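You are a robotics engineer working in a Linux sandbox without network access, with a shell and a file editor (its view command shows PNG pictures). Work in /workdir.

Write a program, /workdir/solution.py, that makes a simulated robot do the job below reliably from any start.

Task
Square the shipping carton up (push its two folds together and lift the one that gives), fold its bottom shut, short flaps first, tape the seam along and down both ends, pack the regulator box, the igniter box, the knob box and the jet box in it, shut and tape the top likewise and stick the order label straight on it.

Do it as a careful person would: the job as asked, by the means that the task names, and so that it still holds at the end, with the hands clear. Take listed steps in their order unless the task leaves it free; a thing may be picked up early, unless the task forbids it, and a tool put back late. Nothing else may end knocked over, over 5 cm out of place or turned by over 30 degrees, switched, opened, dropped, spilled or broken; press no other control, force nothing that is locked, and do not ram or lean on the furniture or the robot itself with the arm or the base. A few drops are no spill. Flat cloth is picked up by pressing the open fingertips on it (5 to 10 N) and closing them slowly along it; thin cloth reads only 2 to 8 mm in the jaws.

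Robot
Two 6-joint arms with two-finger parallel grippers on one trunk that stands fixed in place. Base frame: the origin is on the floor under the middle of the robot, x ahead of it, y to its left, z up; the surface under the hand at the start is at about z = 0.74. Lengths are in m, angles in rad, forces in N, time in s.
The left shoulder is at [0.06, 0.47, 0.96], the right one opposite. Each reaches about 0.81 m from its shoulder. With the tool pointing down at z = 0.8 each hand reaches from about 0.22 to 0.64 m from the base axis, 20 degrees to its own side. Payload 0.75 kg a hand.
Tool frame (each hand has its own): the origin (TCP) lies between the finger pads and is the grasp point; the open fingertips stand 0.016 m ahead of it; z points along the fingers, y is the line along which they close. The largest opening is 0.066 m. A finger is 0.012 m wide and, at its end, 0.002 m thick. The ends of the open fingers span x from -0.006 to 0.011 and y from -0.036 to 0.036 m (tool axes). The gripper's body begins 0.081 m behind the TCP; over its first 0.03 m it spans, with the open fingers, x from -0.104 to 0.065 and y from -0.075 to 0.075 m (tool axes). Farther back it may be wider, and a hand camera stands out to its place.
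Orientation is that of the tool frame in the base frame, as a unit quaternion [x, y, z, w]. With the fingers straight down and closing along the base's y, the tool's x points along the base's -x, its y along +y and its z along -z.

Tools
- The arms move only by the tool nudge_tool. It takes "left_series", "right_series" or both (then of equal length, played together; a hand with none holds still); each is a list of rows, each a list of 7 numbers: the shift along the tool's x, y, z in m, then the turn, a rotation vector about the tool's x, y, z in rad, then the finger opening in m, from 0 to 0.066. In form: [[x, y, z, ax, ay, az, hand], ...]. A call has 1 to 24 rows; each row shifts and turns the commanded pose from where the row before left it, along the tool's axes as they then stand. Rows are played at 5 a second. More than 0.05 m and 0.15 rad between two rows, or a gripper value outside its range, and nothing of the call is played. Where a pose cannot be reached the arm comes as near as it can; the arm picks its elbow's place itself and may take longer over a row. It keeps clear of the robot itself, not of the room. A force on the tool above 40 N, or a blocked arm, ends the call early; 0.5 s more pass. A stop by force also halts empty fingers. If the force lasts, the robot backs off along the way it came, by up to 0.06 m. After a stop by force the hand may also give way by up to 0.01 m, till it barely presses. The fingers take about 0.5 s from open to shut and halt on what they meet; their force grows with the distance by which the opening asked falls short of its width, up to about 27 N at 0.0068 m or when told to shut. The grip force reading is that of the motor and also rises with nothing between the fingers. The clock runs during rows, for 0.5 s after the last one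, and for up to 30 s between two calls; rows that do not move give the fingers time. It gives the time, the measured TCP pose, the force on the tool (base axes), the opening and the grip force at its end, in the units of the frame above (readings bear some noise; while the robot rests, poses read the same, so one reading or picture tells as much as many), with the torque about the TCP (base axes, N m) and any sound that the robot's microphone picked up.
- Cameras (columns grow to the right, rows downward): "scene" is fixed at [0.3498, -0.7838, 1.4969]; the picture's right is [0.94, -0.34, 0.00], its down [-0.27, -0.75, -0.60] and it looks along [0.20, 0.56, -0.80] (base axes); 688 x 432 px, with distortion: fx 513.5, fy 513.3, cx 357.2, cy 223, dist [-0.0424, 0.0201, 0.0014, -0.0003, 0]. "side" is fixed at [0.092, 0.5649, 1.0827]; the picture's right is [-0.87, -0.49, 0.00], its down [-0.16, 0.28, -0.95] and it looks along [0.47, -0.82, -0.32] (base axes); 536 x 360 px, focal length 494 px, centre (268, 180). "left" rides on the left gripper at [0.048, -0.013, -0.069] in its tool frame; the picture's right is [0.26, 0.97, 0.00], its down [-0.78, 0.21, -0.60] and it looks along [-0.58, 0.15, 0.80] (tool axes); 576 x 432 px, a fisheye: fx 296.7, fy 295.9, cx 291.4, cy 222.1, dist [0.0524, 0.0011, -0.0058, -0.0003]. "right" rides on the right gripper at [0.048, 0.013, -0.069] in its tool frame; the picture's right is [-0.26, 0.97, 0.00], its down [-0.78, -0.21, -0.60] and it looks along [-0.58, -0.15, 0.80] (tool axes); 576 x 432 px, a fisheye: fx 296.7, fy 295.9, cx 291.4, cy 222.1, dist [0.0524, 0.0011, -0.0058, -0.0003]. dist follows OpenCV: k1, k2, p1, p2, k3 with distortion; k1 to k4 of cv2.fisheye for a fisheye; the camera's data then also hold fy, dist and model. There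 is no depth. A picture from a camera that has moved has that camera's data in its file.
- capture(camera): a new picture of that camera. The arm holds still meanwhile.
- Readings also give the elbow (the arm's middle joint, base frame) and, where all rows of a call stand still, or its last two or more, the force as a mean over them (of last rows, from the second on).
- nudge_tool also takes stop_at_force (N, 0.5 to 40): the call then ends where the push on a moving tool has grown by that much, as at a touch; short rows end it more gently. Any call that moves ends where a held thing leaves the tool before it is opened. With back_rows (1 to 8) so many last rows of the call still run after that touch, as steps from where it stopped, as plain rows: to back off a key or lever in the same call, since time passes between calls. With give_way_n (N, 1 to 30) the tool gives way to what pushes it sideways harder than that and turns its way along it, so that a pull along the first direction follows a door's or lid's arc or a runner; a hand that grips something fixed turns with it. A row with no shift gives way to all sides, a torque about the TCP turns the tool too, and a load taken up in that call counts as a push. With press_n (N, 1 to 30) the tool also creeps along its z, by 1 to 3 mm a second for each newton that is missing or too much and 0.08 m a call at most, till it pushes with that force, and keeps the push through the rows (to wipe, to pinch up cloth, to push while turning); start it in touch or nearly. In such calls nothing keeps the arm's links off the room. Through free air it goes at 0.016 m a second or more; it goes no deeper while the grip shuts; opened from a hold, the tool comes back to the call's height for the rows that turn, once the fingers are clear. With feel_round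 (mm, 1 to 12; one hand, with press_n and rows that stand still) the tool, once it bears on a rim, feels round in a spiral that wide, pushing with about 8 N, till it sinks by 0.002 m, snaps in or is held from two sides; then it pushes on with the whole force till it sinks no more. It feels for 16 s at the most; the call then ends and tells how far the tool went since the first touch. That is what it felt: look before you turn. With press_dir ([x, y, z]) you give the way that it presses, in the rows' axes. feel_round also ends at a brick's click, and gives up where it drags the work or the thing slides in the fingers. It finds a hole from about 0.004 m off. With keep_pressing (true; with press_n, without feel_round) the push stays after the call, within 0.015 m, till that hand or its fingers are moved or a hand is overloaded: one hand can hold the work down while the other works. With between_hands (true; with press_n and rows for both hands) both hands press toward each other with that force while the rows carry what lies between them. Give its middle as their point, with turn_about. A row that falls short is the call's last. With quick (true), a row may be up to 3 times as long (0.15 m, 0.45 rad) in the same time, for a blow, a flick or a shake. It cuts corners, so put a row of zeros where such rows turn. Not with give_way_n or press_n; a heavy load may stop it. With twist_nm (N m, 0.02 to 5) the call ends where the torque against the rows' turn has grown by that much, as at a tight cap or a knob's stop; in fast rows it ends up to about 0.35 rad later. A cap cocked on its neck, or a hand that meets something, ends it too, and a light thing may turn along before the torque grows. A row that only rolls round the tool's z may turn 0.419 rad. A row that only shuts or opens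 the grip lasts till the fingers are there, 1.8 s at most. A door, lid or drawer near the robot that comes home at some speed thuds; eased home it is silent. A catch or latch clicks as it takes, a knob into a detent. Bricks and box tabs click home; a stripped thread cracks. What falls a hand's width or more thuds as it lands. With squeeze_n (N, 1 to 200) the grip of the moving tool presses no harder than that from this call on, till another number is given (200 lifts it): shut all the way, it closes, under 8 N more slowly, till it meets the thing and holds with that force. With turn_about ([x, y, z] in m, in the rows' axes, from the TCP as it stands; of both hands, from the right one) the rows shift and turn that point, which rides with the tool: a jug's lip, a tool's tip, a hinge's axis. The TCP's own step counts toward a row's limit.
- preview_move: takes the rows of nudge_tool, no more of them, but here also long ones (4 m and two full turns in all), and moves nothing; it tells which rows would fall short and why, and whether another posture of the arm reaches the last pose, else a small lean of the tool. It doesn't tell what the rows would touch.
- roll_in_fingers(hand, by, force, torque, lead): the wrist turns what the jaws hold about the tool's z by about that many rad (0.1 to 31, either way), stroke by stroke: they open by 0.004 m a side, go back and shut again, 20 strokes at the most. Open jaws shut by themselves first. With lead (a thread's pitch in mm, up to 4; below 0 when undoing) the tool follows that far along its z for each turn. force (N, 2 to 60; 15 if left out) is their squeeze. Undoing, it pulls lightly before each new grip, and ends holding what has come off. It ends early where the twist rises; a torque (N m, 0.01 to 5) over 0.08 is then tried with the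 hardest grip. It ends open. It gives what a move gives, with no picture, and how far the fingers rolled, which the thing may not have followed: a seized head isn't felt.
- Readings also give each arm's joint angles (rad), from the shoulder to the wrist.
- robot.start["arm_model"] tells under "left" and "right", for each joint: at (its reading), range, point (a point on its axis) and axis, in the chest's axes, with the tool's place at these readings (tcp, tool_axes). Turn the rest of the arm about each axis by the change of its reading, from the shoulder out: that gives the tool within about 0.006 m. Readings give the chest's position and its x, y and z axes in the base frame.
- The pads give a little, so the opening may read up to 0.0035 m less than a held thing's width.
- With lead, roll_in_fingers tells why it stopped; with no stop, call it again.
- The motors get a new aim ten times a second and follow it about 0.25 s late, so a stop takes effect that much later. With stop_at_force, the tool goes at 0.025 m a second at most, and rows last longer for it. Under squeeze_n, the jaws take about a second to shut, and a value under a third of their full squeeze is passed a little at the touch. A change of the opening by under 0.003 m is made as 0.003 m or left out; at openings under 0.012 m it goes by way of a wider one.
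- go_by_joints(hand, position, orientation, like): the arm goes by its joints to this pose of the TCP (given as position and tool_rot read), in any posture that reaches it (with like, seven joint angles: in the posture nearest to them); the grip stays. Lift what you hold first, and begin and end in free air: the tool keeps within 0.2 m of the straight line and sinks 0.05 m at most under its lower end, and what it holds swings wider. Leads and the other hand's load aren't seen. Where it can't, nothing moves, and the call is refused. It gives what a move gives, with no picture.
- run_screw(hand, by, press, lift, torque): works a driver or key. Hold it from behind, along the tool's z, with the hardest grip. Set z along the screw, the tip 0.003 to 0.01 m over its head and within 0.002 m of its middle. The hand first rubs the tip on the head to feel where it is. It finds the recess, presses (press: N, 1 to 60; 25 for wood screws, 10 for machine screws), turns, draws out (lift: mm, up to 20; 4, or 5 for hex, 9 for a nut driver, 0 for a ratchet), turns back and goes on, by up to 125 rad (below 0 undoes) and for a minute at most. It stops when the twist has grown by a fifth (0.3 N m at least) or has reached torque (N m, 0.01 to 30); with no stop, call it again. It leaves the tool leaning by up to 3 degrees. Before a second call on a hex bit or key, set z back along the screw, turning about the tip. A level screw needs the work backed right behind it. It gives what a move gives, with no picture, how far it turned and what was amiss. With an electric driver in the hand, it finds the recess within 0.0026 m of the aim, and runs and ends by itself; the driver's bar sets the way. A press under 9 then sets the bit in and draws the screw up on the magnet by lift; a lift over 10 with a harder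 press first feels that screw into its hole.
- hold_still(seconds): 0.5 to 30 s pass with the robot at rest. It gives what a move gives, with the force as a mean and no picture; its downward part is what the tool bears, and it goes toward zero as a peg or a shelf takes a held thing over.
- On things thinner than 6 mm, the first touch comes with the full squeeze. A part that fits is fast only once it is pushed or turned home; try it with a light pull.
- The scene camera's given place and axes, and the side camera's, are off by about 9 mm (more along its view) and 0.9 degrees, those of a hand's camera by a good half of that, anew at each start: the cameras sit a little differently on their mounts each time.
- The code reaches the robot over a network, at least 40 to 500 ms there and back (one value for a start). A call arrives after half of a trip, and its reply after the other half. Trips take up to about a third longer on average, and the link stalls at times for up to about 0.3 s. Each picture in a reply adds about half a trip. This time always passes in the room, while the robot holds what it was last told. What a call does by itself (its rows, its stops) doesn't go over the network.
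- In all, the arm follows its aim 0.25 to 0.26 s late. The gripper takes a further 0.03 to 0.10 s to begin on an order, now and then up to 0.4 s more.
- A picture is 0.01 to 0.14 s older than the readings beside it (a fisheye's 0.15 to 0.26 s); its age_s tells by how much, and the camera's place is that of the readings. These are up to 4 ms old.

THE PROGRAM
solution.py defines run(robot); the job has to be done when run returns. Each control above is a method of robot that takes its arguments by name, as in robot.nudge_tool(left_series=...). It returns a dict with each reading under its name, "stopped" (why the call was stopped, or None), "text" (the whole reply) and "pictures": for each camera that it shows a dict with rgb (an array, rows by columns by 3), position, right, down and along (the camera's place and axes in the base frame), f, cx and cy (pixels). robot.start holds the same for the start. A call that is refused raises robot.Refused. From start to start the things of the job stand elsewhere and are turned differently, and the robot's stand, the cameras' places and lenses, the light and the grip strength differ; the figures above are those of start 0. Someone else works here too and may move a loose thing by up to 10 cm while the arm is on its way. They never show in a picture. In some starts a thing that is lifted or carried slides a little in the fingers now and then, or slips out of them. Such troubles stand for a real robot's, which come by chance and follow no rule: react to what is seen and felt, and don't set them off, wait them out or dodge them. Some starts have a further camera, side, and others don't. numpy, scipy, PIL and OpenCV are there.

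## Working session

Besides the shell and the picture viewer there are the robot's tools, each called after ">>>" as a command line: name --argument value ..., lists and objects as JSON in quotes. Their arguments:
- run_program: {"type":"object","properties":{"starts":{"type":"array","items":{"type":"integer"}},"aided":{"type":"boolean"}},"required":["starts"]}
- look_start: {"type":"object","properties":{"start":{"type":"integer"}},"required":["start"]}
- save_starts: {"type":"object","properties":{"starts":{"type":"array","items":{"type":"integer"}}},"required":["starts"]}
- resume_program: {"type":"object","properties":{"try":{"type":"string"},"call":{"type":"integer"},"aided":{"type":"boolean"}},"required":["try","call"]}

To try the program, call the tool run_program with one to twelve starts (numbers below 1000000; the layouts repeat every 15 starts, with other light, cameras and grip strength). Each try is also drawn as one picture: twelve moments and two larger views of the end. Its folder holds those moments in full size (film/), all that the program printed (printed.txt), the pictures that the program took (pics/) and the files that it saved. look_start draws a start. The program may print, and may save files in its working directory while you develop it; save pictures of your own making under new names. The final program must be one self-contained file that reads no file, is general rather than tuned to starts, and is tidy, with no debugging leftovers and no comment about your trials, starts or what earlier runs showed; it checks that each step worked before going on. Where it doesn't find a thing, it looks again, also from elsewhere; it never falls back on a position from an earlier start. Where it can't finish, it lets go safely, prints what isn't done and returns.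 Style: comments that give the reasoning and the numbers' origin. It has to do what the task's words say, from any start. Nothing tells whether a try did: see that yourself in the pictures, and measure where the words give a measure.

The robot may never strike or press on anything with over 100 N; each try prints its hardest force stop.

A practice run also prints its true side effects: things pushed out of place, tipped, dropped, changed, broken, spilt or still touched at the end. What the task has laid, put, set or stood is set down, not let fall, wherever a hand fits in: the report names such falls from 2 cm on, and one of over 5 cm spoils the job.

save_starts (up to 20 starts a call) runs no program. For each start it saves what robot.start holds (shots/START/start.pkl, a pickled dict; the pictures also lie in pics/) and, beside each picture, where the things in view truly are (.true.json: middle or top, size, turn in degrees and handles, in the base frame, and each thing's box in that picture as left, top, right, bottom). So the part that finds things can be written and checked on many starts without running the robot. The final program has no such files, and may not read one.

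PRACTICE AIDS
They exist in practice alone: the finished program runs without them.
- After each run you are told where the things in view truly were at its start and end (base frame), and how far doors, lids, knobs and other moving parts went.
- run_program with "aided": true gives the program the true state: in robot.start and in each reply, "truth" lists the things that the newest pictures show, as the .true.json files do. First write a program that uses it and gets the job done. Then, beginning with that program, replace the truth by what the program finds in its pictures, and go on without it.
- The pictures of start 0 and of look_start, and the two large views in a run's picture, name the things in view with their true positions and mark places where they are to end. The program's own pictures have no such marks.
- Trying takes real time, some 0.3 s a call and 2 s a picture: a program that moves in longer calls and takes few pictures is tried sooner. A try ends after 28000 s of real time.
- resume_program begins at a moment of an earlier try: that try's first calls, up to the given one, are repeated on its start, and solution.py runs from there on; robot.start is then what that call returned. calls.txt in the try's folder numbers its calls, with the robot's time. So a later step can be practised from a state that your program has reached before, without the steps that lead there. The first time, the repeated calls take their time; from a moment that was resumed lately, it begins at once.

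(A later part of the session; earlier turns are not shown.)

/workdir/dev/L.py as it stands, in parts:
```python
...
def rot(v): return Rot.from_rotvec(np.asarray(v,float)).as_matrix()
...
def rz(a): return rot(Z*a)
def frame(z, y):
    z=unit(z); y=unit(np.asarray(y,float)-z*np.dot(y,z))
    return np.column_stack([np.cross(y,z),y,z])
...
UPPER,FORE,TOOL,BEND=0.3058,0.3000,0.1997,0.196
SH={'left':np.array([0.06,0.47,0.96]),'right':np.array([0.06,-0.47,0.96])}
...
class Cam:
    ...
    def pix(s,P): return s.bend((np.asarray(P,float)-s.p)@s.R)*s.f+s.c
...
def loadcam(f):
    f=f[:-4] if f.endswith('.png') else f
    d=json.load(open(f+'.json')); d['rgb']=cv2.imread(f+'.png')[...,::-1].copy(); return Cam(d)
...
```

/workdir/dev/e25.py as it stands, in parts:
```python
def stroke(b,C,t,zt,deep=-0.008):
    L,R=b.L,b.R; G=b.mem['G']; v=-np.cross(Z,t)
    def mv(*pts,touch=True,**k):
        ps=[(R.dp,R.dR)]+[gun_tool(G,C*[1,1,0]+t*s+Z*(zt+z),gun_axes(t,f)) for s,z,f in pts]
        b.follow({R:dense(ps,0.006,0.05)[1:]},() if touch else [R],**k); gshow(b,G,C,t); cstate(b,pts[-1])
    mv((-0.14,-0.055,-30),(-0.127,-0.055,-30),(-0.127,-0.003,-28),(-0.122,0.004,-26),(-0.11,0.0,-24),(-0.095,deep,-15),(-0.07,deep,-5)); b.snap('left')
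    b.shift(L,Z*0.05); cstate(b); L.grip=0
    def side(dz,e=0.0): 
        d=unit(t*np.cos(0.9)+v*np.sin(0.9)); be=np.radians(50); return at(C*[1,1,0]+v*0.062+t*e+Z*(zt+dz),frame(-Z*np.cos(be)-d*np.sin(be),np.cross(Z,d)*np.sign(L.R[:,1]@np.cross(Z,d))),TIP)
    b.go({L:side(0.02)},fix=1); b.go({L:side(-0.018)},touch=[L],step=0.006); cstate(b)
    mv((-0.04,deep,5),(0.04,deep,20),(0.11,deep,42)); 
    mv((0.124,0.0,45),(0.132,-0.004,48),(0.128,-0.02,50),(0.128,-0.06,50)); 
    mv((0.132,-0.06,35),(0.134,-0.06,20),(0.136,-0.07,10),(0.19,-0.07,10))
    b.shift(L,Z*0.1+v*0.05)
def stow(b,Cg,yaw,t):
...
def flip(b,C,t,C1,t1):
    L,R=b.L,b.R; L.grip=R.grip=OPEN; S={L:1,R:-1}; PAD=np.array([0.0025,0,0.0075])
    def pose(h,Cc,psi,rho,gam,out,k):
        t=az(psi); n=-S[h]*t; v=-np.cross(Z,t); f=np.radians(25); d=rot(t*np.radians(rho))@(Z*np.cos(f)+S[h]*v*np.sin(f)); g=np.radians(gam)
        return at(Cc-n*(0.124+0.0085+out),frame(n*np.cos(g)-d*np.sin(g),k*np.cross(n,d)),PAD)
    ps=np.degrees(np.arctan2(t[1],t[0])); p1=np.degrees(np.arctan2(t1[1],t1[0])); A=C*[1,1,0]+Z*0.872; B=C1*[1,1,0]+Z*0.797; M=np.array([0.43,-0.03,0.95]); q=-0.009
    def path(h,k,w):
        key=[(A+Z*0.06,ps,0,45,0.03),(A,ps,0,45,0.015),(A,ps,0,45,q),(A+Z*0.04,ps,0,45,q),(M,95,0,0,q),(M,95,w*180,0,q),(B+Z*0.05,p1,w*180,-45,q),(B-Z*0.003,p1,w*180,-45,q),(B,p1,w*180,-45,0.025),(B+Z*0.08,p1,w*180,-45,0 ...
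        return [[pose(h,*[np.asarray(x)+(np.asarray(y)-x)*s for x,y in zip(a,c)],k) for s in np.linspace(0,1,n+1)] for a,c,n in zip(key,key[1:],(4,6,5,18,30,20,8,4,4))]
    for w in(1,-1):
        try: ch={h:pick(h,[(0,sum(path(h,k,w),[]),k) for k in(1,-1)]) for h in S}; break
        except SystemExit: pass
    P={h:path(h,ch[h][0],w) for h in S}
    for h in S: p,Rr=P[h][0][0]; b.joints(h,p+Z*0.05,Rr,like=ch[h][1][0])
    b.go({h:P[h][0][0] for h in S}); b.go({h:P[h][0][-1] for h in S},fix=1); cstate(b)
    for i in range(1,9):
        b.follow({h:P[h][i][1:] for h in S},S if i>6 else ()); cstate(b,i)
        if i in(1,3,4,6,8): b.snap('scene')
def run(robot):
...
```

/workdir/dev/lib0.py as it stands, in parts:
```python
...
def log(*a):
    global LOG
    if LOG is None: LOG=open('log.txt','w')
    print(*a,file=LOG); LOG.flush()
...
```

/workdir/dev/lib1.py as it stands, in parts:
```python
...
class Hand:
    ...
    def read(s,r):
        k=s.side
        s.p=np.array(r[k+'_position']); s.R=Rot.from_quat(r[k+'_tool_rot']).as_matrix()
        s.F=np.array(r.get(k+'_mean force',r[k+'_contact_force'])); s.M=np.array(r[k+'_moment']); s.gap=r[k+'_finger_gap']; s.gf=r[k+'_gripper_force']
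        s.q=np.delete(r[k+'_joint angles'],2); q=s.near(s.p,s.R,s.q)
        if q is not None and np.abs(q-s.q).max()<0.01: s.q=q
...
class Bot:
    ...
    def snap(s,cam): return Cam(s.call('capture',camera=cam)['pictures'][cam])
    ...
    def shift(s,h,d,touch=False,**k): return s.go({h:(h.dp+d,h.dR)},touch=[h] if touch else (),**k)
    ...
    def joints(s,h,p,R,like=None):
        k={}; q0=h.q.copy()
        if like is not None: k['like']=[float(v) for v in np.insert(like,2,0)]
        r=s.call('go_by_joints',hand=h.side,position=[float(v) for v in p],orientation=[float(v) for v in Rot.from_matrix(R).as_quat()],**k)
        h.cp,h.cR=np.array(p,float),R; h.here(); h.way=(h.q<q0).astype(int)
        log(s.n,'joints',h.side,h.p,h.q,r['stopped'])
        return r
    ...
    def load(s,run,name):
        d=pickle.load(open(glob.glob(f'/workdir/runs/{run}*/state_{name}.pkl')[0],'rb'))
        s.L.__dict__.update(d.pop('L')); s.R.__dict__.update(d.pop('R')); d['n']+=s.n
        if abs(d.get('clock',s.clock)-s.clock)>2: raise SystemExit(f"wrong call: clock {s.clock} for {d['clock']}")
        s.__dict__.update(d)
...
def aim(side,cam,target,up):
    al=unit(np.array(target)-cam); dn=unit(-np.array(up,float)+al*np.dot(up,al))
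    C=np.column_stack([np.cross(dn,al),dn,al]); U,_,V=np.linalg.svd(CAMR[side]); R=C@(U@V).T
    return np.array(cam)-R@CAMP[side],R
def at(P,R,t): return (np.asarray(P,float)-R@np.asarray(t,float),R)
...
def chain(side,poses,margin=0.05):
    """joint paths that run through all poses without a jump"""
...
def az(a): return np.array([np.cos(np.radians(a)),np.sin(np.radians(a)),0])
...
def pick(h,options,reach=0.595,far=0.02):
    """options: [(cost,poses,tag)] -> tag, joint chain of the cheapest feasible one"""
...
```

View /tmp/m.png

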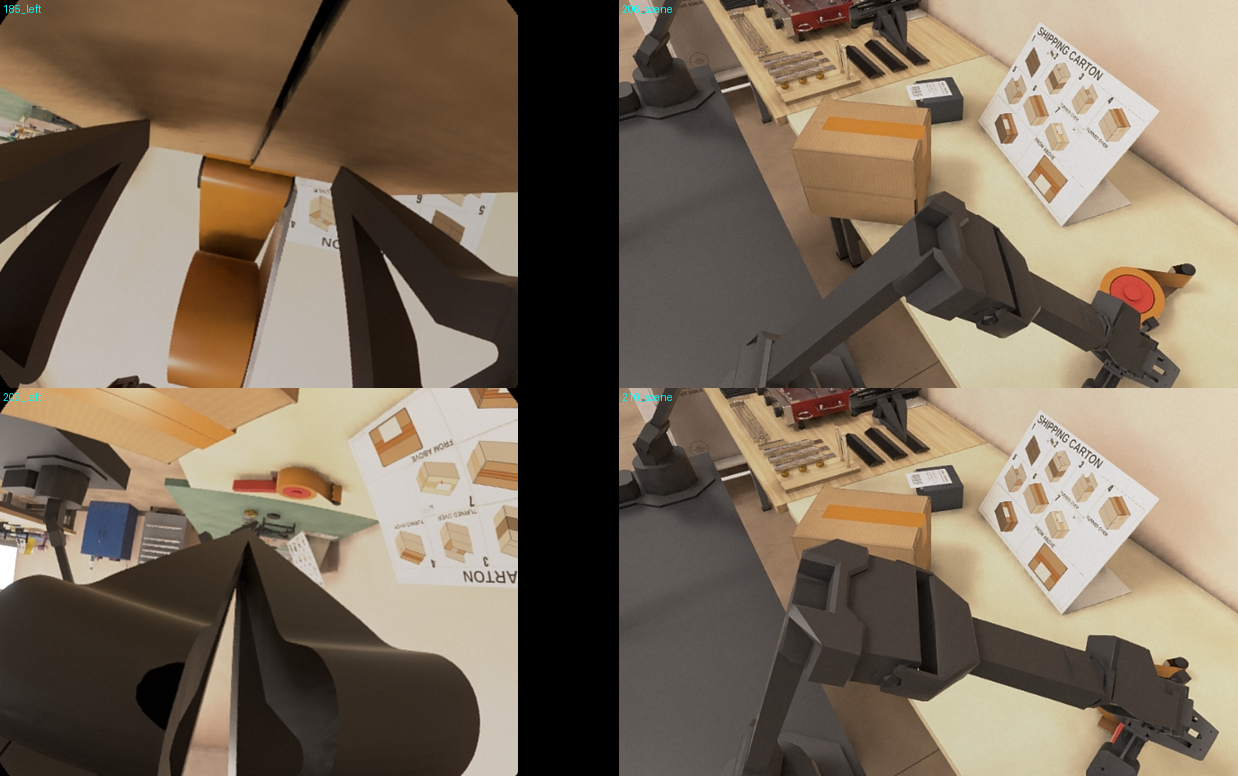

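```bash
cd /workdir/dev; ls ../runs/040_start8/pics | tail -12; cat > /tmp/a.py <<'E'
import sys; sys.path.insert(0,'/workdir/dev')
from L import *
ims=[]
for f in sorted(glob.glob('/workdir/runs/040_start8/pics/*right.png'))[-2:-1]+['/workdir/runs/041_start8/pics/000_scene.png']+sorted(glob.glob('/workdir/runs/040_start8/pics/*scene.png'))[-2:-1]:
    c=loadcam(f); RG=rz(np.radians(18)); Cg=np.array([0.61,-0.595,0.769])
    for z in (0.79,):
        A,B=np.meshgrid(np.arange(-0.17,0.19,0.0005),np.arange(0.09,-0.09,-0.0005))
        P=Cg*[1,1,0]+A[...,None]*RG[:,0]+B[...,None]*RG[:,1]+Z*z; uv=c.pix(P).astype(np.float32)
        im=cv2.remap(c.rgb,uv[...,0],uv[...,1],cv2.INTER_CUBIC)
        for a in np.arange(-0.15,0.18,0.05):
            for bb in(-0.05,0,0.05): cv2.drawMarker(im,(int((a+0.17)/0.0005),int((0.09-bb)/0.0005)),(0,255,255),0,7)
        ims.append(im)
cv2.imwrite('/tmp/m.png',np.vstack([ims[0],ims[2]])[...,::-1])
E
python3 /tmp/a.py
```

```text
165_scene.json
165_scene.png
169_right.json
169_right.png
181_scene.json
181_scene.png
182_right.json
182_right.png
183_left.json
183_left.pngTraceback (most recent call last):
  File "/tmp/a.py", line 5, in <module>
    c=loadcam(f); RG=rz(np.radians(18)); Cg=np.array([0.61,-0.595,0.769])
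  File "/workdir/dev/L.py", line 79, in loadcam
    d=json.load(open(f+'.json')); d['rgb']=cv2.imread(f+'.png')[...,::-1].copy(); return Cam(d)
                ~~~~^^^^^^^^^^^
FileNotFoundError: [Errno 2] No such file or directory: '/workdir/runs/041_start8/pics/000_scene.json'
```

View /tmp/m.png

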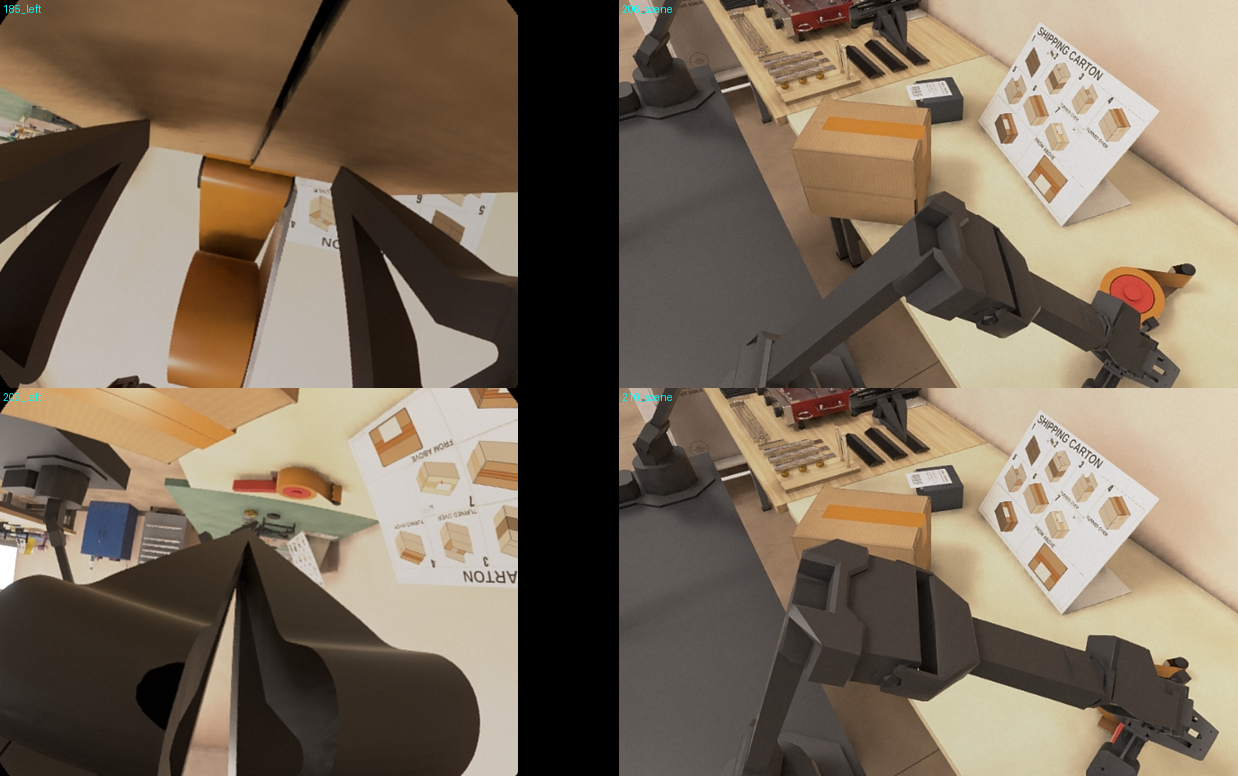

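```bash
cd /workdir/dev; cat > e26.py <<'E'
def run(robot):
    b=Bot(robot); b.load('042','b'); L,R=b.L,b.R
    for cam,tg in(((0.56,-0.58,1.0),(0.6,-0.59,0.77)),((0.70,-0.58,0.92),(0.74,-0.58,0.77)),((0.66,-0.72,0.86),(0.72,-0.58,0.77))):
        p,Rr=aim('right',np.array(cam),tg,(1,0,0) if cam[2]>0.9 else (0,0,1))
        try: _,ch=pick(R,[(0,[(p,Rr)],0)],reach=0.603)
        except SystemExit: continue
        b.joints(R,p,Rr,like=ch[0]); b.snap('right'); log(b.truth.get('red tape gun'))
E
./mk lib0.py cam0.py lib1.py gun0.py e26.py
```

```text
(no output)
```

>>> resume_program --try "042_start8" --call 161 --aided true

```text
start 8: the program ran to its end; ended at 343 s after 4 calls; force stops 0; side effects: none; picture: runs/043_start8/film.png
truly, at the start (base frame, m): shipping carton middle [0.439, -0.166, 0.742], turned -84.0 degrees; regulator box middle [0.401, 0.112, 0.759], turned -75.0 degrees; shipping carton inside top [0.395, -0.171, 0.828], turned -84.0 degrees; igniter box middle [0.501, 0.209, 0.755], turned 177.0 degrees; knob box middle [0.501, 0.091, 0.759], turned -97.0 degrees; jet box middle [0.434, 0.291, 0.753], turned -87.0 degrees; order label middle [0.668, 0.168, 0.815], turned -108.0 degrees; shipping carton left wall middle [0.436, -0.132, 0.749], turned to 2.0 degrees (shut 90.0, open 0.0); shipping carton left bottom flap middle [0.346, -0.14, 0.749], turned to 0.0 degrees (shut 90.0, open 0.0); shipping carton front bottom flap middle [0.346, -0.176, 0.742], turned to 0.0 degrees (shut 90.0, open 0.0); shipping carton left top flap middle [0.525, -0.123, 0.749], turned to 0.0 degrees (shut 90.0, open 0.0); shipping carton back wall middle [0.456, -0.336, 0.752], turned to 178.0 degrees (shut 90.0, open 0.0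); shipping carton front top flap middle [0.532, -0.157, 0.742], turned to 0.0 degrees (shut 90.0, open 0.0); shipping carton back bottom flap middle [0.363, -0.345, 0.752], turned to 0.0 degrees (shut 90.0, open 0.0); shipping carton right wall middle [0.459, -0.371, 0.745], turned to 2.0 degrees (shut 90.0, open 0.0); shipping carton right bottom flap middle [0.37, -0.379, 0.745], turned to -0.0 degrees (shut 90.0, open 0.0)
truly, at the end (base frame, m): shipping carton middle [0.332, -0.114, 0.876], turned -41.0 degrees; regulator box middle [0.395, 0.13, 0.759], turned -80.0 degrees; shipping carton inside top [0.389, -0.048, 0.921], turned -41.0 degrees; igniter box middle [0.501, 0.209, 0.755], turned 177.0 degrees; knob box middle [0.501, 0.091, 0.759], turned -97.0 degrees; jet box middle [0.434, 0.291, 0.753], turned -87.0 degrees; order label middle [0.668, 0.168, 0.815], turned -108.0 degrees; red tape gun middle [0.608, -0.592, 0.769], turned 20.0 degrees; shipping carton back bottom flap middle [0.417, -0.015, 0.927], turned to 90.4 degrees (shut 90.0, open 0.0); shipping carton right bottom flap middle [0.448, -0.099, 0.922], turned to 91.6 degrees (shut 90.0, open 0.0); shipping carton back wall middle [0.445, 0.018, 0.876], turned to 90.0 degrees (shut 90.0, open 0.0); shipping carton front bottom flap middle [0.36, -0.081, 0.927], turned to 90.0 degrees (shut 90.0, open 0.0); shipping carton right wall middle [0.481, -0.128, 0.876], turned to 90.0 degrees (shut 90.0, open 0.0); shipping carton left bottom flap middle [0.329, 0.004, 0.922], turned to 91.5 degrees (shut 90.0, open 0.0); shipping carton back top flap middle [0.445, 0.018, 0.783], turned to 0.5 degrees (shut 90.0, open 0.0); shipping carton left wall middle [0.296, 0.032, 0.876], turned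 to 90.0 degrees (shut 90.0, open 0.0)
truly, parts that move: shipping carton left wall turns from 90 (shut) to 0 (open) degrees: 2 at the start, 2 to 90.2 on the way, 90 at the end; shipping carton left bottom flap turns from 90 (shut) to 0 (open) degrees: 0 at the start, 0 to 91.5 on the way, 91.5 at the end; shipping carton front bottom flap turns from 90 (shut) to 0 (open) degrees: 0 at the start, 0 to 90.3 on the way, 90 at the end; shipping carton left top flap turns from 90 (shut) to 0 (open) degrees: 0 at the start, 0 to 0 on the way, 0 at the end; shipping carton back wall turns from 90 (shut) to 0 (open) degrees: 178 at the start, 89.8 to 178 on the way, 90 at the end; shipping carton front top flap turns from 90 (shut) to 0 (open) degrees: 0 at the start, 0 to 0 on the way, 0 at the end; shipping carton back bottom flap turns from 90 (shut) to 0 (open) degrees: 0 at the start, 0 to 90.4 on the way, 90.4 at the end; shipping carton right wall turns from 90 (shut) to 0 (open) degrees: 2 at the start, 2 to 90.2 on the way, 90 at the end
```

```bash
cd /workdir; dev/lg '.' 270; dev/pm 3 1
```

```text
pick right 0 [-0.3 0.3 1.9 0.9 0.2 1.8] [-0.3 0.3 1.9 0.9 0.2 1.8]
136 joints right [0.5732 -0.5837 0.8946] [-0.29 0.335 1.902 0.895 0.243 1.761] None
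{'name': 'red tape gun', 'centre': [0.608, -0.592, 0.769], 'size': [0.307, 0.125, 0.058], 'yaw': 20.0, 'tilt': 0, 'foot_top_z': [0.74, 0.798], 'handles': [[0.526, -0.641, 0.769]]}
pick right 0 [-0.2 0.8 1.3 0.9 0.2 1.9] [-0.2 0.8 1.3 0.9 0.2 1.9]
138 joints right [0.7177 -0.5798 0.8287] [-0.2158 0.8365 1.2989 0.8854 0.2191 1.8714] None
{'name': 'red tape gun', 'centre': [0.608, -0.592, 0.769], 'size': [0.307, 0.125, 0.058], 'yaw': 20.0, 'tilt': 0, 'foot_top_z': [0.74, 0.798], 'handles': [[0.526, -0.641, 0.769]]}
(1728, 432)
```

View /tmp/m.png

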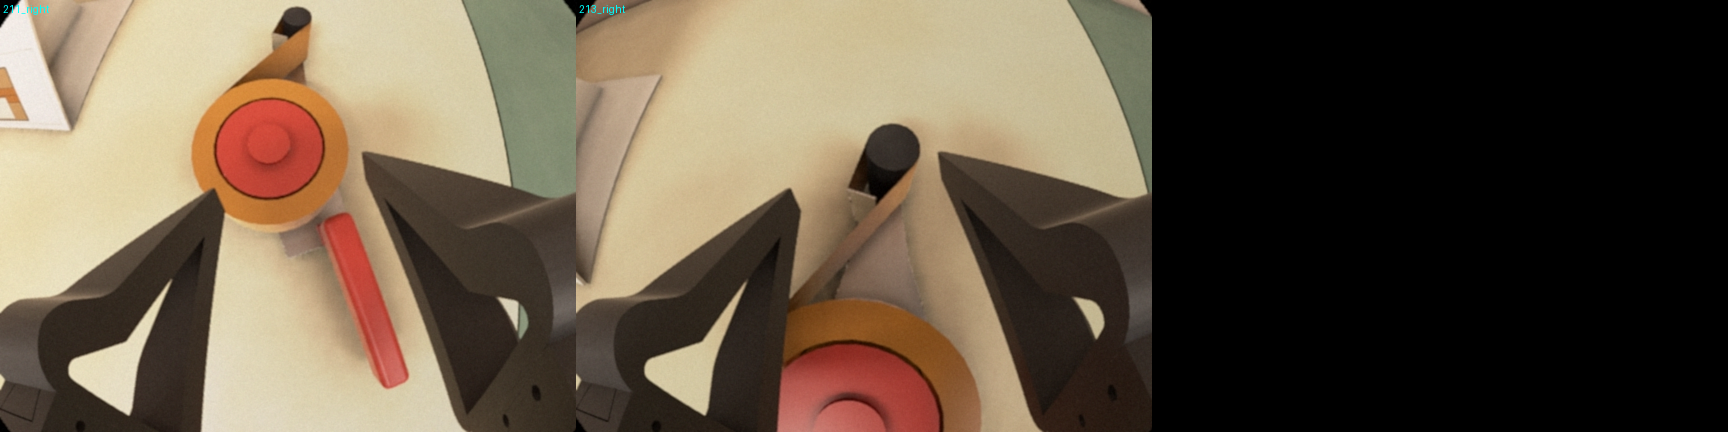

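```bash
cd /workdir/dev; cat > /tmp/a.py <<'E'
import sys; sys.path.insert(0,'/workdir/dev')
from L import *
ims=[]
for f in sorted(glob.glob('/workdir/runs/043_start8/pics/2*right.png')):
    c=loadcam(f); RG=rz(np.radians(20)); Cg=np.array([0.608,-0.592,0.769])
    for z in (0.794,):
        A,B=np.meshgrid(np.arange(-0.17,0.19,0.0005),np.arange(0.09,-0.09,-0.0005))
        P=Cg*[1,1,0]+A[...,None]*RG[:,0]+B[...,None]*RG[:,1]+Z*z; uv=c.pix(P).astype(np.float32)
        im=cv2.remap(c.rgb,uv[...,0],uv[...,1],cv2.INTER_CUBIC)
        for a in np.arange(-0.15,0.18,0.05):
            for bb in(-0.05,0,0.05): cv2.drawMarker(im,(int((a+0.17)/0.0005),int((0.09-bb)/0.0005)),(0,255,255),0,7)
        ims.append(im)
cv2.imwrite('/tmp/m.png',np.hstack(ims)[...,::-1])
E
python3 /tmp/a.py
```

```text
(no output)
```

View /tmp/m.png

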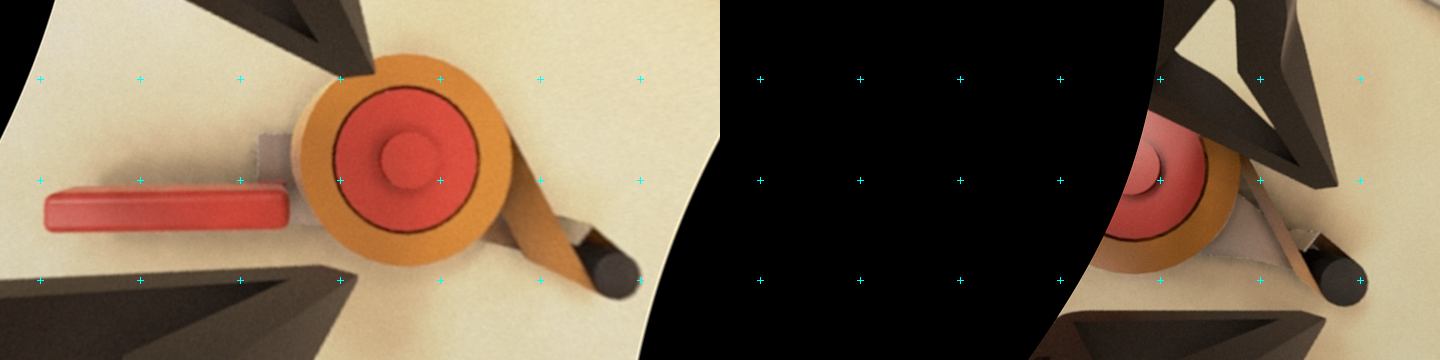

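```bash
cd /workdir/dev; sed -i 's/^ROLLER=.*/ROLLER=np.array([0.1415,-0.0505,0.0])/' gun0.py; cat lib0.py cam0.py lib1.py gun0.py > L.py; cat > /tmp/a.py <<'E'
import sys; sys.path.insert(0,'/workdir/dev')
from L import *
import itertools
S={'left':1,'right':-1}; PAD=np.array([0.0025,0,0.0075])
def pose(h,Cc,psi,rho,gam,out,k,f):
    t=az(psi); n=-S[h]*t; v=-np.cross(Z,t); f=np.radians(f); d=rot(t*np.radians(rho))@(Z*np.cos(f)+S[h]*v*np.sin(f)); g=np.radians(gam)
    return at(Cc-n*(0.124+0.0085+out),frame(n*np.cos(g)-d*np.sin(g),k*np.cross(n,d)),PAD)
A=np.array([0.425,-0.085,0.872]); B=np.array([0.425,-0.085,0.797]); q=-0.009
for h in S:
  for f,M,pm in ((25,[0.43,-0.03,0.95],95),(0,[0.43,-0.03,0.95],95),(-25,[0.43,-0.03,0.95],95)):
    M=np.array(M)
    for w,k in itertools.product((1,-1),(1,-1)):
        key=[(A+Z*0.06,140,0,45,0.03),(A,140,0,45,0.015),(A,140,0,45,q),(A+Z*0.04,140,0,45,q),(M,pm,0,0,q),(M,pm,w*180,0,q),(B+Z*0.05,140,w*180,-45,q),(B-Z*0.003,140,w*180,-45,q),(B,140,w*180,-45,0.025),(B+Z*0.08,140,w*180,-45,0.06)]
        ps=sum([[pose(h,*[np.asarray(x)+(np.asarray(y)-x)*s for x,y in zip(a,c)],k,f) for s in np.linspace(0,1,n+1)] for a,c,n in zip(key,key[1:],(4,6,5,18,30,20,8,4,4))],[])
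        r=[np.linalg.norm(p-R[:,2]*TOOL-SH[h]) for p,R in ps]
        ch=chain(h,ps)
        print(h,f,w,k,round(max(r),3),np.argmax(r),[(c[0].round(1),np.abs(c[:,4]).min().round(2),np.abs(np.diff(c,axis=0)).max().round(2)) for c in ch])
E
python3 /tmp/a.py | cut -c1-200
```

```text
left 25 1 1 0.396 17 []
left 25 1 -1 0.399 17 []
left 25 -1 1 0.396 17 []
left 25 -1 -1 0.399 17 []
left 0 1 1 0.423 17 []
left 0 1 -1 0.426 17 []
left 0 -1 1 0.423 17 []
left 0 -1 -1 0.426 17 []
left -25 1 1 0.451 17 []
left -25 1 -1 0.455 17 []
left -25 -1 1 0.451 17 []
left -25 -1 -1 0.455 17 []
right 25 1 1 0.598 107 [(array([ 0.2,  1. ,  0.7, -2.3, -1.7, -2.3]), np.float64(1.4), np.float64(0.12))]
right 25 1 -1 0.601 107 [(array([ 0.2,  0.9,  0.7,  0.9,  1.7, -2.4]), np.float64(1.41), np.float64(0.13))]
right 25 -1 1 0.598 107 [(array([0.2, 1. , 0.7, 0.9, 1.7, 0.8]), np.float64(1.4), np.float64(0.12))]
right 25 -1 -1 0.601 107 [(array([ 0.2,  0.9,  0.7, -2.3, -1.7,  0.8]), np.float64(1.41), np.float64(0.13))]
right 0 1 1 0.649 107 []
right 0 1 -1 0.651 107 []
right 0 -1 1 0.649 107 []
right 0 -1 -1 0.651 107 []
right -25 1 1 0.7 107 []
right -25 1 -1 0.7 107 []
right -25 -1 1 0.7 107 []
right -25 -1 -1 0.7 107 []
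```

```bash
cd /workdir/dev; cat > /tmp/a.py <<'E'
import sys; sys.path.insert(0,'/workdir/dev')
from L import *
import itertools
S={'left':1,'right':-1}; PAD=np.array([0.0025,0,0.0075])
def pose(h,Cc,psi,rho,gam,out,k,f):
    t=az(psi); n=-S[h]*t; v=-np.cross(Z,t); f=np.radians(f); d=rot(t*np.radians(rho))@(Z*np.cos(f)+S[h]*v*np.sin(f)); g=np.radians(gam)
    return at(Cc-n*(0.124+0.0085+out),frame(n*np.cos(g)-d*np.sin(g),k*np.cross(n,d)),PAD)
A=np.array([0.425,-0.085,0.872]); B=np.array([0.425,-0.085,0.797]); q=-0.009
for h in S:
  for f,g,pm in ((35,50,95),(40,55,95),(35,50,105)):
    M=np.array([0.43,-0.05,0.95])
    for w,k in itertools.product((1,-1),(1,-1)):
        key=[(A+Z*0.06,140,0,g,0.03),(A,140,0,g,0.015),(A,140,0,g,q),(A+Z*0.04,140,0,g,q),(M,pm,0,g,q),(M,pm,0,0,q),(M,pm,w*180,0,q),(M,pm,w*180,-g,q),(B+Z*0.05,140,w*180,-g,q),(B-Z*0.003,140,w*180,-g,q),(B,140,w*180,-g,0.025),(B+Z*0.08,140,w*180,-g,0.06)]
        ps=sum([[pose(h,*[np.asarray(x)+(np.asarray(y)-x)*s for x,y in zip(a,c)],k,f) for s in np.linspace(0,1,n+1)] for a,c,n in zip(key,key[1:],(4,6,5,12,10,30,10,14,8,4,4))],[])
        r=[np.linalg.norm(p-R[:,2]*TOOL-SH[h]) for p,R in ps]
        ch=chain(h,ps)
        if ch: print(h,f,g,pm,'w',w,'k',k,round(max(r),3),np.argmax(r),'camup',ps[0][1][2,0].round(1),*[f"{c[0].round(1)} {np.abs(c[:,4]).min():.2f} {np.abs(np.diff(c,axis=0)).max():.2f} {np.abs(c[:,[3,5]]).max():.2f}" for c in ch])
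E
python3 /tmp/a.py | cut -c1-200
```

```text
left 35 50 95 w 1 k 1 0.524 83 camup 0.5 [ 1.   0.2  2.  -1.8 -0.2 -0.7] 0.24 0.19 2.22
left 35 50 95 w 1 k -1 0.524 30 camup -0.5 [ 1.   0.2  2.   1.3  0.3 -0.7] 0.25 0.20 2.50
left 35 50 95 w -1 k 1 0.524 83 camup 0.5 [1.  0.2 2.  1.4 0.2 2.4] 0.24 0.19 2.47
left 35 50 95 w -1 k -1 0.524 30 camup -0.5 [ 1.   0.2  2.  -1.8 -0.3  2.4] 0.25 0.20 2.44
left 40 55 95 w 1 k 1 0.546 83 camup 0.4 [ 0.9  0.2  2.  -1.8 -0.4 -0.7] 0.40 0.14 2.29
left 40 55 95 w 1 k -1 0.546 30 camup -0.4 [ 0.9  0.2  2.   1.3  0.4 -0.6] 0.39 0.14 2.27
left 40 55 95 w -1 k 1 0.546 83 camup 0.4 [0.9 0.2 2.  1.3 0.4 2.5] 0.40 0.14 2.47
left 40 55 95 w -1 k -1 0.546 30 camup -0.4 [ 0.9  0.2  2.  -1.8 -0.4  2.5] 0.39 0.14 2.50
left 35 50 105 w 1 k 1 0.481 83 camup 0.5 [ 1.   0.2  2.  -1.8 -0.2 -0.7] 0.24 0.18 2.20
left 35 50 105 w 1 k -1 0.481 30 camup -0.5 [ 1.   0.2  2.   1.3  0.3 -0.7] 0.25 0.17 2.50
left 35 50 105 w -1 k 1 0.481 83 camup 0.5 [1.  0.2 2.  1.4 0.2 2.4] 0.24 0.18 2.47
left 35 50 105 w -1 k -1 0.481 30 camup -0.5 [ 1.   0.2  2.  -1.8 -0.3  2.4] 0.25 0.17 2.44
right 35 50 105 w 1 k 1 0.566 117 camup 0.5 [ 0.2  0.8  1.  -2.2 -1.5 -2.6] 0.68 0.11 2.90
right 35 50 105 w 1 k -1 0.57 117 camup -0.5 [ 0.2  0.8  1.   0.9  1.5 -2.6] 0.68 0.11 2.90
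right 35 50 105 w -1 k 1 0.566 117 camup 0.5 [0.2 0.8 1.  0.9 1.5 0.5] 0.68 0.11 2.90
right 35 50 105 w -1 k -1 0.57 117 camup -0.5 [ 0.2  0.8  1.  -2.2 -1.5  0.5] 0.68 0.11 2.90
```

```bash
cd /workdir/dev; python3 - <<'E'
s=open('e25.py').read()
a=s.index("    mv((-0.14,-0.055,-30),"); c=s.index("    b.shift(L,Z*0.05)")
s=s[:a]+"    mv((-0.15,-0.055,-20),(-0.129,-0.055,-20)); mv((-0.129,0.008,-20),(-0.127,0.016,-20),(-0.117,0.016,-18),(-0.113,deep,-16),(-0.07,deep,-8)); b.snap('left')\n"+s[c:]
a=s.index("    mv((-0.04,deep,5)"); c=s.index("    b.shift(L,Z*0.1+v*0.05)")
s=s[:a]+"""    mv((-0.04,deep,0),(0.04,deep,20),(0.11,deep,45)); 
    mv((0.122,deep,48),(0.138,0.004,50),(0.139,-0.006,52),(0.129,-0.012,52),(0.129,-0.055,52)); b.snap('scene')
    mv((0.14,-0.057,40),(0.165,-0.06,20)); mv((0.19,-0.065,10)); mv((0.21,-0.065,10))
"""+s[c:]
s=s.replace("deep=-0.008","deep=0.001")
s=s.replace("f=np.radians(25)","f=np.radians(38 if h is L else 30)").replace("M=np.array([0.43,-0.03,0.95])","M=np.array([0.43,-0.05,0.95]); g=52; pm=108")
a=s.index("        key=[(A"); c=s.index("        return [[pose")
s=s[:a]+"        key=[(A+Z*0.06,ps,0,g,0.03),(A,ps,0,g,0.015),(A,ps,0,g,q),(A+Z*0.04,ps,0,g,q),(M,pm,0,g,q),(M,pm,0,0,q),(M,pm,w*180,0,q),(M,pm,w*180,-g,q),(B+Z*0.05,p1,w*180,-g,q),(B-Z*0.003,p1,w*180,-g,q),(B,p1,w*180,-g,0.025),(B+Z*0.08,p1,w*180,-g,0.06)]\n"+s[c:]
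s=s.replace("(4,6,5,18,30,20,8,4,4)","(4,6,5,12,10,30,10,14,8,4,4)").replace("k) for k in(1,-1)]) for h in S}; break","k) for k in(-1,)]) for h in S}; break").replace("range(1,9)","range(1,11)").replace("if i>6","if i>8").replace("in(1,3,4,6,8)","in(2,4,5,8,10)")
open('e25.py','w').write(s)
E
./mk lib0.py cam0.py lib1.py gun0.py e25.py
```

```text
(no output)
```

>>> resume_program --try "040_start8" --call 139 --aided true

```text
start 8: the program ran to its end; ended at 380 s after 48 calls; force stops 0; side effects: spares is still touched; spares back bottom is still touched; picture: runs/044_start8/film.png
truly, at the start (base frame, m): shipping carton middle [0.439, -0.166, 0.742], turned -84.0 degrees; regulator box middle [0.401, 0.112, 0.759], turned -75.0 degrees; shipping carton inside top [0.395, -0.171, 0.828], turned -84.0 degrees; igniter box middle [0.501, 0.209, 0.755], turned 177.0 degrees; knob box middle [0.501, 0.091, 0.759], turned -97.0 degrees; jet box middle [0.434, 0.291, 0.753], turned -87.0 degrees; order label middle [0.668, 0.168, 0.815], turned -108.0 degrees; shipping carton left wall middle [0.436, -0.132, 0.749], turned to 2.0 degrees (shut 90.0, open 0.0); shipping carton left bottom flap middle [0.346, -0.14, 0.749], turned to 0.0 degrees (shut 90.0, open 0.0); shipping carton front bottom flap middle [0.346, -0.176, 0.742], turned to 0.0 degrees (shut 90.0, open 0.0); shipping carton left top flap middle [0.525, -0.123, 0.749], turned to 0.0 degrees (shut 90.0, open 0.0); shipping carton back wall middle [0.456, -0.336, 0.752], turned to 178.0 degrees (shut 90.0, open 0.0); shipping carton front top flap middle [0.532, -0.157, 0.742], turned to 0.0 degrees (shut 90.0, open 0.0); shipping carton back bottom flap middle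 [0.363, -0.345, 0.752], turned to 0.0 degrees (shut 90.0, open 0.0); shipping carton right wall middle [0.459, -0.371, 0.745], turned to 2.0 degrees (shut 90.0, open 0.0); shipping carton right bottom flap middle [0.37, -0.379, 0.745], turned to -0.0 degrees (shut 90.0, open 0.0)
truly, at the end (base frame, m): shipping carton middle [0.209, -0.157, 0.782], turned -94.0 degrees; regulator box middle [0.395, 0.129, 0.759], turned -79.0 degrees; shipping carton inside top [0.247, -0.112, 0.86], turned -94.0 degrees; igniter box middle [0.501, 0.209, 0.755], turned 177.0 degrees; knob box middle [0.501, 0.091, 0.759], turned -97.0 degrees; jet box middle [0.434, 0.291, 0.753], turned -87.0 degrees; order label middle [0.668, 0.168, 0.815], turned -108.0 degrees; shipping carton left wall middle [0.283, -0.03, 0.771], turned to 87.8 degrees (shut 90.0, open 0.0); shipping carton left bottom flap middle [0.249, -0.047, 0.822], turned to 90.0 degrees (shut 90.0, open 0.0); shipping carton left top flap middle [0.303, -0.008, 0.734], turned to -116.4 degrees (shut 90.0, open 0.0); shipping carton back bottom flap middle [0.277, -0.103, 0.892], turned to 90.3 degrees (shut 90.0, open 0.0); shipping carton back wall middle [0.342, -0.111, 0.884], turned to 92.3 degrees (shut 90.0, open 0.0); shipping carton back top flap middle [0.405, -0.15, 0.827], turned to -4.6 degrees (shut 90.0, open 0.0); shipping carton front bottom flap middle [0.21, -0.123, 0.839], turned to 89.7 degrees (shut 90.0, open 0.0); shipping carton right bottom flap middle [0.243, -0.181, 0.905], turned to 90.0 degrees (shut 90.0, open 0.0); shipping carton right top flap middle [0.324, -0.252, 0.831], turned to 35.2 degrees (shut 90.0, open 0.0)
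truly, parts that move: shipping carton left wall turns from 90 (shut) to 0 (open) degrees: 2 at the start, 2 to 87.8 on the way, 87.8 at the end; shipping carton left bottom flap turns from 90 (shut) to 0 (open) degrees: 0 at the start, 0 to 90 on the way, 90 at the end; shipping carton front bottom flap turns from 90 (shut) to 0 (open) degrees: 0 at the start, 0 to 90.3 on the way, 89.7 at the end; shipping carton left top flap turns from 90 (shut) to 0 (open) degrees: 0 at the start, -116.4 to 1.3 on the way, -116.4 at the end; shipping carton back wall turns from 90 (shut) to 0 (open) degrees: 178 at the start, 92.3 to 178 on the way, 92.3 at the end; shipping carton front top flap turns from 90 (shut) to 0 (open) degrees: 0 at the start, -0.3 to 0 on the way, -0.3 at the end; shipping carton back bottom flap turns from 90 (shut) to 0 (open) degrees: 0 at the start, 0 to 90.3 on the way, 90.3 at the end; shipping carton right wall turns from 90 (shut) to 0 (open) degrees: 2 at the start, 2 to 87.7 on the way, 87.7 at the end
```

```bash
cd /workdir; dev/lg '^[^{]' 150; dev/crop 3 1 scene 130 0 590 330
```

```text
112 r [0.613 -0.229 1.036] miss [1 -1 1] [0 -1 0] F [12 1 -3] g 21.7
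 gun roller [-134 -3 873] lean -19 roll 0 yaw 1 F [12 1 -3] [] []
 >> (-0.129, -0.055, -20) ([0.379, -0.15, 0.876], -40.0, 90) bbf=89 fbf=90 lbf=90 lw=88 rbf=90 rw=88
114 r [0.538 -0.167 1.116] miss [-2 -1 8] [1 0 0] F [8 3 1] g 21.7
 gun roller [-68 -4 941] lean -8 roll -1 yaw 0 F [8 3 1] [] []
 >> (-0.07, 0.001, -8) ([0.379, -0.15, 0.876], -40.0, 90) bbf=90 fbf=90 lbf=90 lw=88 rbf=90 rw=88
116 l [0.462 -0.107 0.972] miss [-1 0 -1] [0 0 0] F [0 0 -4] g 65.7 heard: rip
 >> ([0.379, -0.15, 0.876], -40.0, 90) bbf=90 fbf=90 lbf=90 lw=88 rbf=90 rw=88
117 l [0.48 -0.026 0.959] miss [1 1 -1] [0 0 0] F [-8 5 -1] g 0.0
118 l [0.481 -0.031 0.944] miss [2 -4 22] [-2 -1 0] F [-3 1 14] g 0.0
 >> ([0.379, -0.15, 0.876], -40.0, 90) bbf=90 fbf=90 lbf=90 lw=88 rbf=90 rw=88
121 r [0.274 0.06 1.087] miss [-3 2 2] [0 -2 0] F [0 -7 -4] g 21.7
 gun roller [115 -6 941] lean 45 roll -2 yaw 0 F [0 -7 -4] [] []
 >> (0.11, 0.001, 45) ([0.379, -0.15, 0.876], -40.0, 90) bbf=90 fbf=90 lbf=90 lw=88 rbf=90 rw=88
122 r [0.249 0.085 1.012] miss [0 3 -2] [0 -1 -1] F [-1 1 -2] g 21.7
 gun roller [138 -7 878] lean 51 roll -2 yaw 1 F [-1 1 -2] [] []
 >> (0.129, -0.055, 52) ([0.379, -0.15, 0.876], -40.0, 90) bbf=90 fbf=90 lbf=90 lw=88 rbf=90 rw=88
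124 r [0.29 0.048 1.05] miss [-3 3 -4] [0 -1 -1] F [2 8 -5] g 21.7 heard: snap
 gun roller [173 -4 872] lean 20 roll -1 yaw 1 F [2 8 -5] [] ['heard: snap']
 >> (0.165, -0.06, 20) ([0.379, -0.15, 0.876], -40.0, 90) bbf=90 fbf=90 lbf=90 lw=88 rbf=90 rw=88
125 r [0.296 0.042 1.048] miss [-2 2 -3] [-1 -1 0] F [0 9 -5] g 21.7
 gun roller [194 -5 868] lean 10 roll -1 yaw 0 F [0 9 -5] [] []
 >> (0.19, -0.065, 10) ([0.379, -0.15, 0.876], -40.0, 90) bbf=90 fbf=90 lbf=90 lw=88 rbf=90 rw=88
126 r [0.281 0.055 1.051] miss [-2 2 -1] [0 -1 0] F [-1 -7 -5] g 21.7
 gun roller [216 -5 871] lean 10 roll -1 yaw 1 F [-1 -7 -5] [] []
 >> (0.21, -0.065, 10) ([0.379, -0.15, 0.876], -40.0, 90) bbf=90 fbf=90 lbf=90 lw=88 rbf=90 rw=88
127 l [0.512 0.012 1.02] miss [1 0 -1] [0 0 0] F [-10 6 -2] g 0.0
SAVED a 044_start8 call 155
128 r [0.277 0.056 1.17] miss [-6 3 -2] [-1 -1 0] F [-1 -8 -9] g 21.7
129 r [0.436 -0.525 1.159] miss [6 -5 -10] [2 1 0] F [-3 3 -8] g 21.7
132 r [0.431 -0.517 0.906] miss [1 3 -8] [1 1 0] F [1 1 -1] g 21.7
133 r [0.575 -0.621 0.766] miss [1 3 0] [0 0 0] F [-6 3 0] g 21.7
135 jaws ('r', 49.8, 0.0)
136 r [0.549 -0.632 0.891] miss [1 1 4] [1 0 0] F [0 0 -3] g 49.8
SAVED b 044_start8 call 164
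pick left -1 [0.9 0.2 2 1.3 0.4 -0.7] [1 0.3 2.2 2.1 0.3 1.7]
pick right -1 [0.2 0.8 0.9 0.8 1.5 -2.5] [0.2 1 0.8 0.8 1.5 0.6]
139 joints left [0.3162 0.0239 0.969] [0.9124 0.1815 1.8958 0.9702 0.4408 -0.3224] None
140 joints right [0.5614 -0.1993 0.9796] [0.2381 0.8261 0.7538 0.8122 1.6136 -2.351] None
141 l [0.313 0.027 0.926] miss [-3 3 -12] [1 1 0] F [1 -1 2] g 66.1
141 r [0.56 -0.198 0.926] miss [-1 -1 -12] [-1 1 0] F [0 0 3] g 65.7
142 l [0.328 0.014 0.879] miss [1 -1 1] [0 0 0] F [-2 4 2] g 66.1
142 r [0.549 -0.186 0.878] miss [0 1 0] [0 0 0] F [2 0 2] g 65.7
143 l [0.327 0.016 0.877] miss [0 1 -1] [0 0 0] F [0 -1 1] g 66.1
143 r [0.55 -0.186 0.88] miss [0 0 2] [0 0 0] F [-11 -2 1] g 65.7
 >> ([0.379, -0.15, 0.876], -40.0, 90) bbf=90 fbf=90 lbf=90 lw=88 rbf=90 rw=88
144 l [0.34 0.001 0.872] miss [-5 1 -6] [1 1 0] F [-12 12 3] g 66.1
144 r [0.54 -0.184 0.877] miss [9 -13 -1] [-1 -1 -2] F [16 -3 -2] g 65.7
 >> 1 ([0.383, -0.153, 0.876], -40.0, 90) bbf=90 fbf=90 lbf=90 lw=88 rbf=90 rw=88
145 l [0.34 0 0.914] miss [-5 1 -4] [0 1 0] F [-5 5 -4] g 66.1
145 r [0.54 -0.185 0.915] miss [9 -14 -3] [-1 0 -2] F [6 -6 -3] g 65.7
 >> 2 ([0.381, -0.153, 0.878], -42.0, 90) bbf=90 fbf=90 lbf=90 lw=88 rbf=90 rw=88
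147 l [0.396 0.072 0.955] miss [1 1 0] [0 0 0] F [-7 5 0] g 66.1
147 r [0.466 -0.175 0.955] miss [0 -3 -1] [0 0 0] F [8 1 -1] g 65.7
 >> 3 ([0.274, -0.066, 0.871], -82.0, 88) bbf=90 fbf=90 lbf=90 lw=88 rbf=90 rw=88
148 l [0.391 0.075 0.952] miss [0 0 0] [0 0 0] F [1 -1 4] g 65.7
148 r [0.47 -0.177 0.951] miss [1 -2 -1] [0 0 0] F [-6 -1 3] g 65.7
 >> 4 ([0.275, -0.066, 0.872], -82.0, 88) bbf=90 fbf=90 lbf=90 lw=88 rbf=90 rw=88
151 l [0.387 0.074 0.948] miss [-1 -1 0] [0 0 0] F [4 -2 -4] g 66.1
151 r [0.473 -0.176 0.944] miss [1 -2 -3] [0 0 0] F [2 0 1] g 65.7
 >> 5 ([0.244, -0.09, 0.864], -80.0, 82) bbf=90 lbf=90 lw=88 rbf=90 rw=88
153 l [0.393 0.074 0.954] miss [1 -1 0] [0 0 0] F [-5 4 0] g 66.1
153 r [0.468 -0.176 0.952] miss [0 -2 -2] [0 0 0] F [6 2 -2] g 65.7
 >> 6 ([0.243, -0.084, 0.866], -81.0, 84) bbf=90 fbf=90 lbf=90 lw=88 rbf=90 rw=88
154 l [0.319 -0.007 0.858] miss [-8 -8 8] [-1 -1 -1] F [-4 2 9] g 66.1
154 r [0.522 -0.172 0.848] miss [-1 -2 -3] [0 0 0] F [-9 -3 1] g 65.7
 >> 7 ([0.222, -0.154, 0.777], -91.0, 58) bbf=90 btf=-9 fbf=90 lbf=90 ltf=-96 lw=88 rbf=90 rtf=58
155 l [0.32 -0.025 0.848] miss [-7 -25 50] [-6 -3 -3] F [-14 8 30] g 66.1
155 r [0.525 -0.172 0.796] miss [2 -1 -2] [0 0 0] F [-8 -2 3] g 65.7
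 >> 8 ([0.226, -0.165, 0.76], -91.0, 55) bbf=90 btf=-12 fbf=90 lbf=90 ltf=-99 lw=88 rbf=90 rtf=72
157 l [0.302 0.005 0.839] miss [1 -17 38] [-5 -2 -1] F [-2 -3 17] g 66.1
157 r [0.551 -0.193 0.799] miss [1 0 -2] [0 0 0] F [-10 -1 3] g 65.7
 >> 9 ([0.211, -0.156, 0.773], -95.0, 54) bbf=90 btf=-6 fbf=90 lbf=90 ltf=-112 lw=88 rbf=90
158 l [0.295 0.016 0.832] miss [21 -29 -48] [-3 -1 -1] F [-6 1 20] g 66.1 left hand out of reach, approached as far as the arm can: row 1 (row 1: the 
158 r [0.555 -0.198 0.82] miss [-21 16 -61] [0 0 0] F [-1 1 -3] g 65.7
 >> 10 ([0.209, -0.157, 0.782], -94.0, 55) bbf=90 btf=-5 fbf=90 lbf=90 ltf=-116 lw=88 rbf=90
SAVED c 044_start8 call 186
(990, 1380, 3)
```

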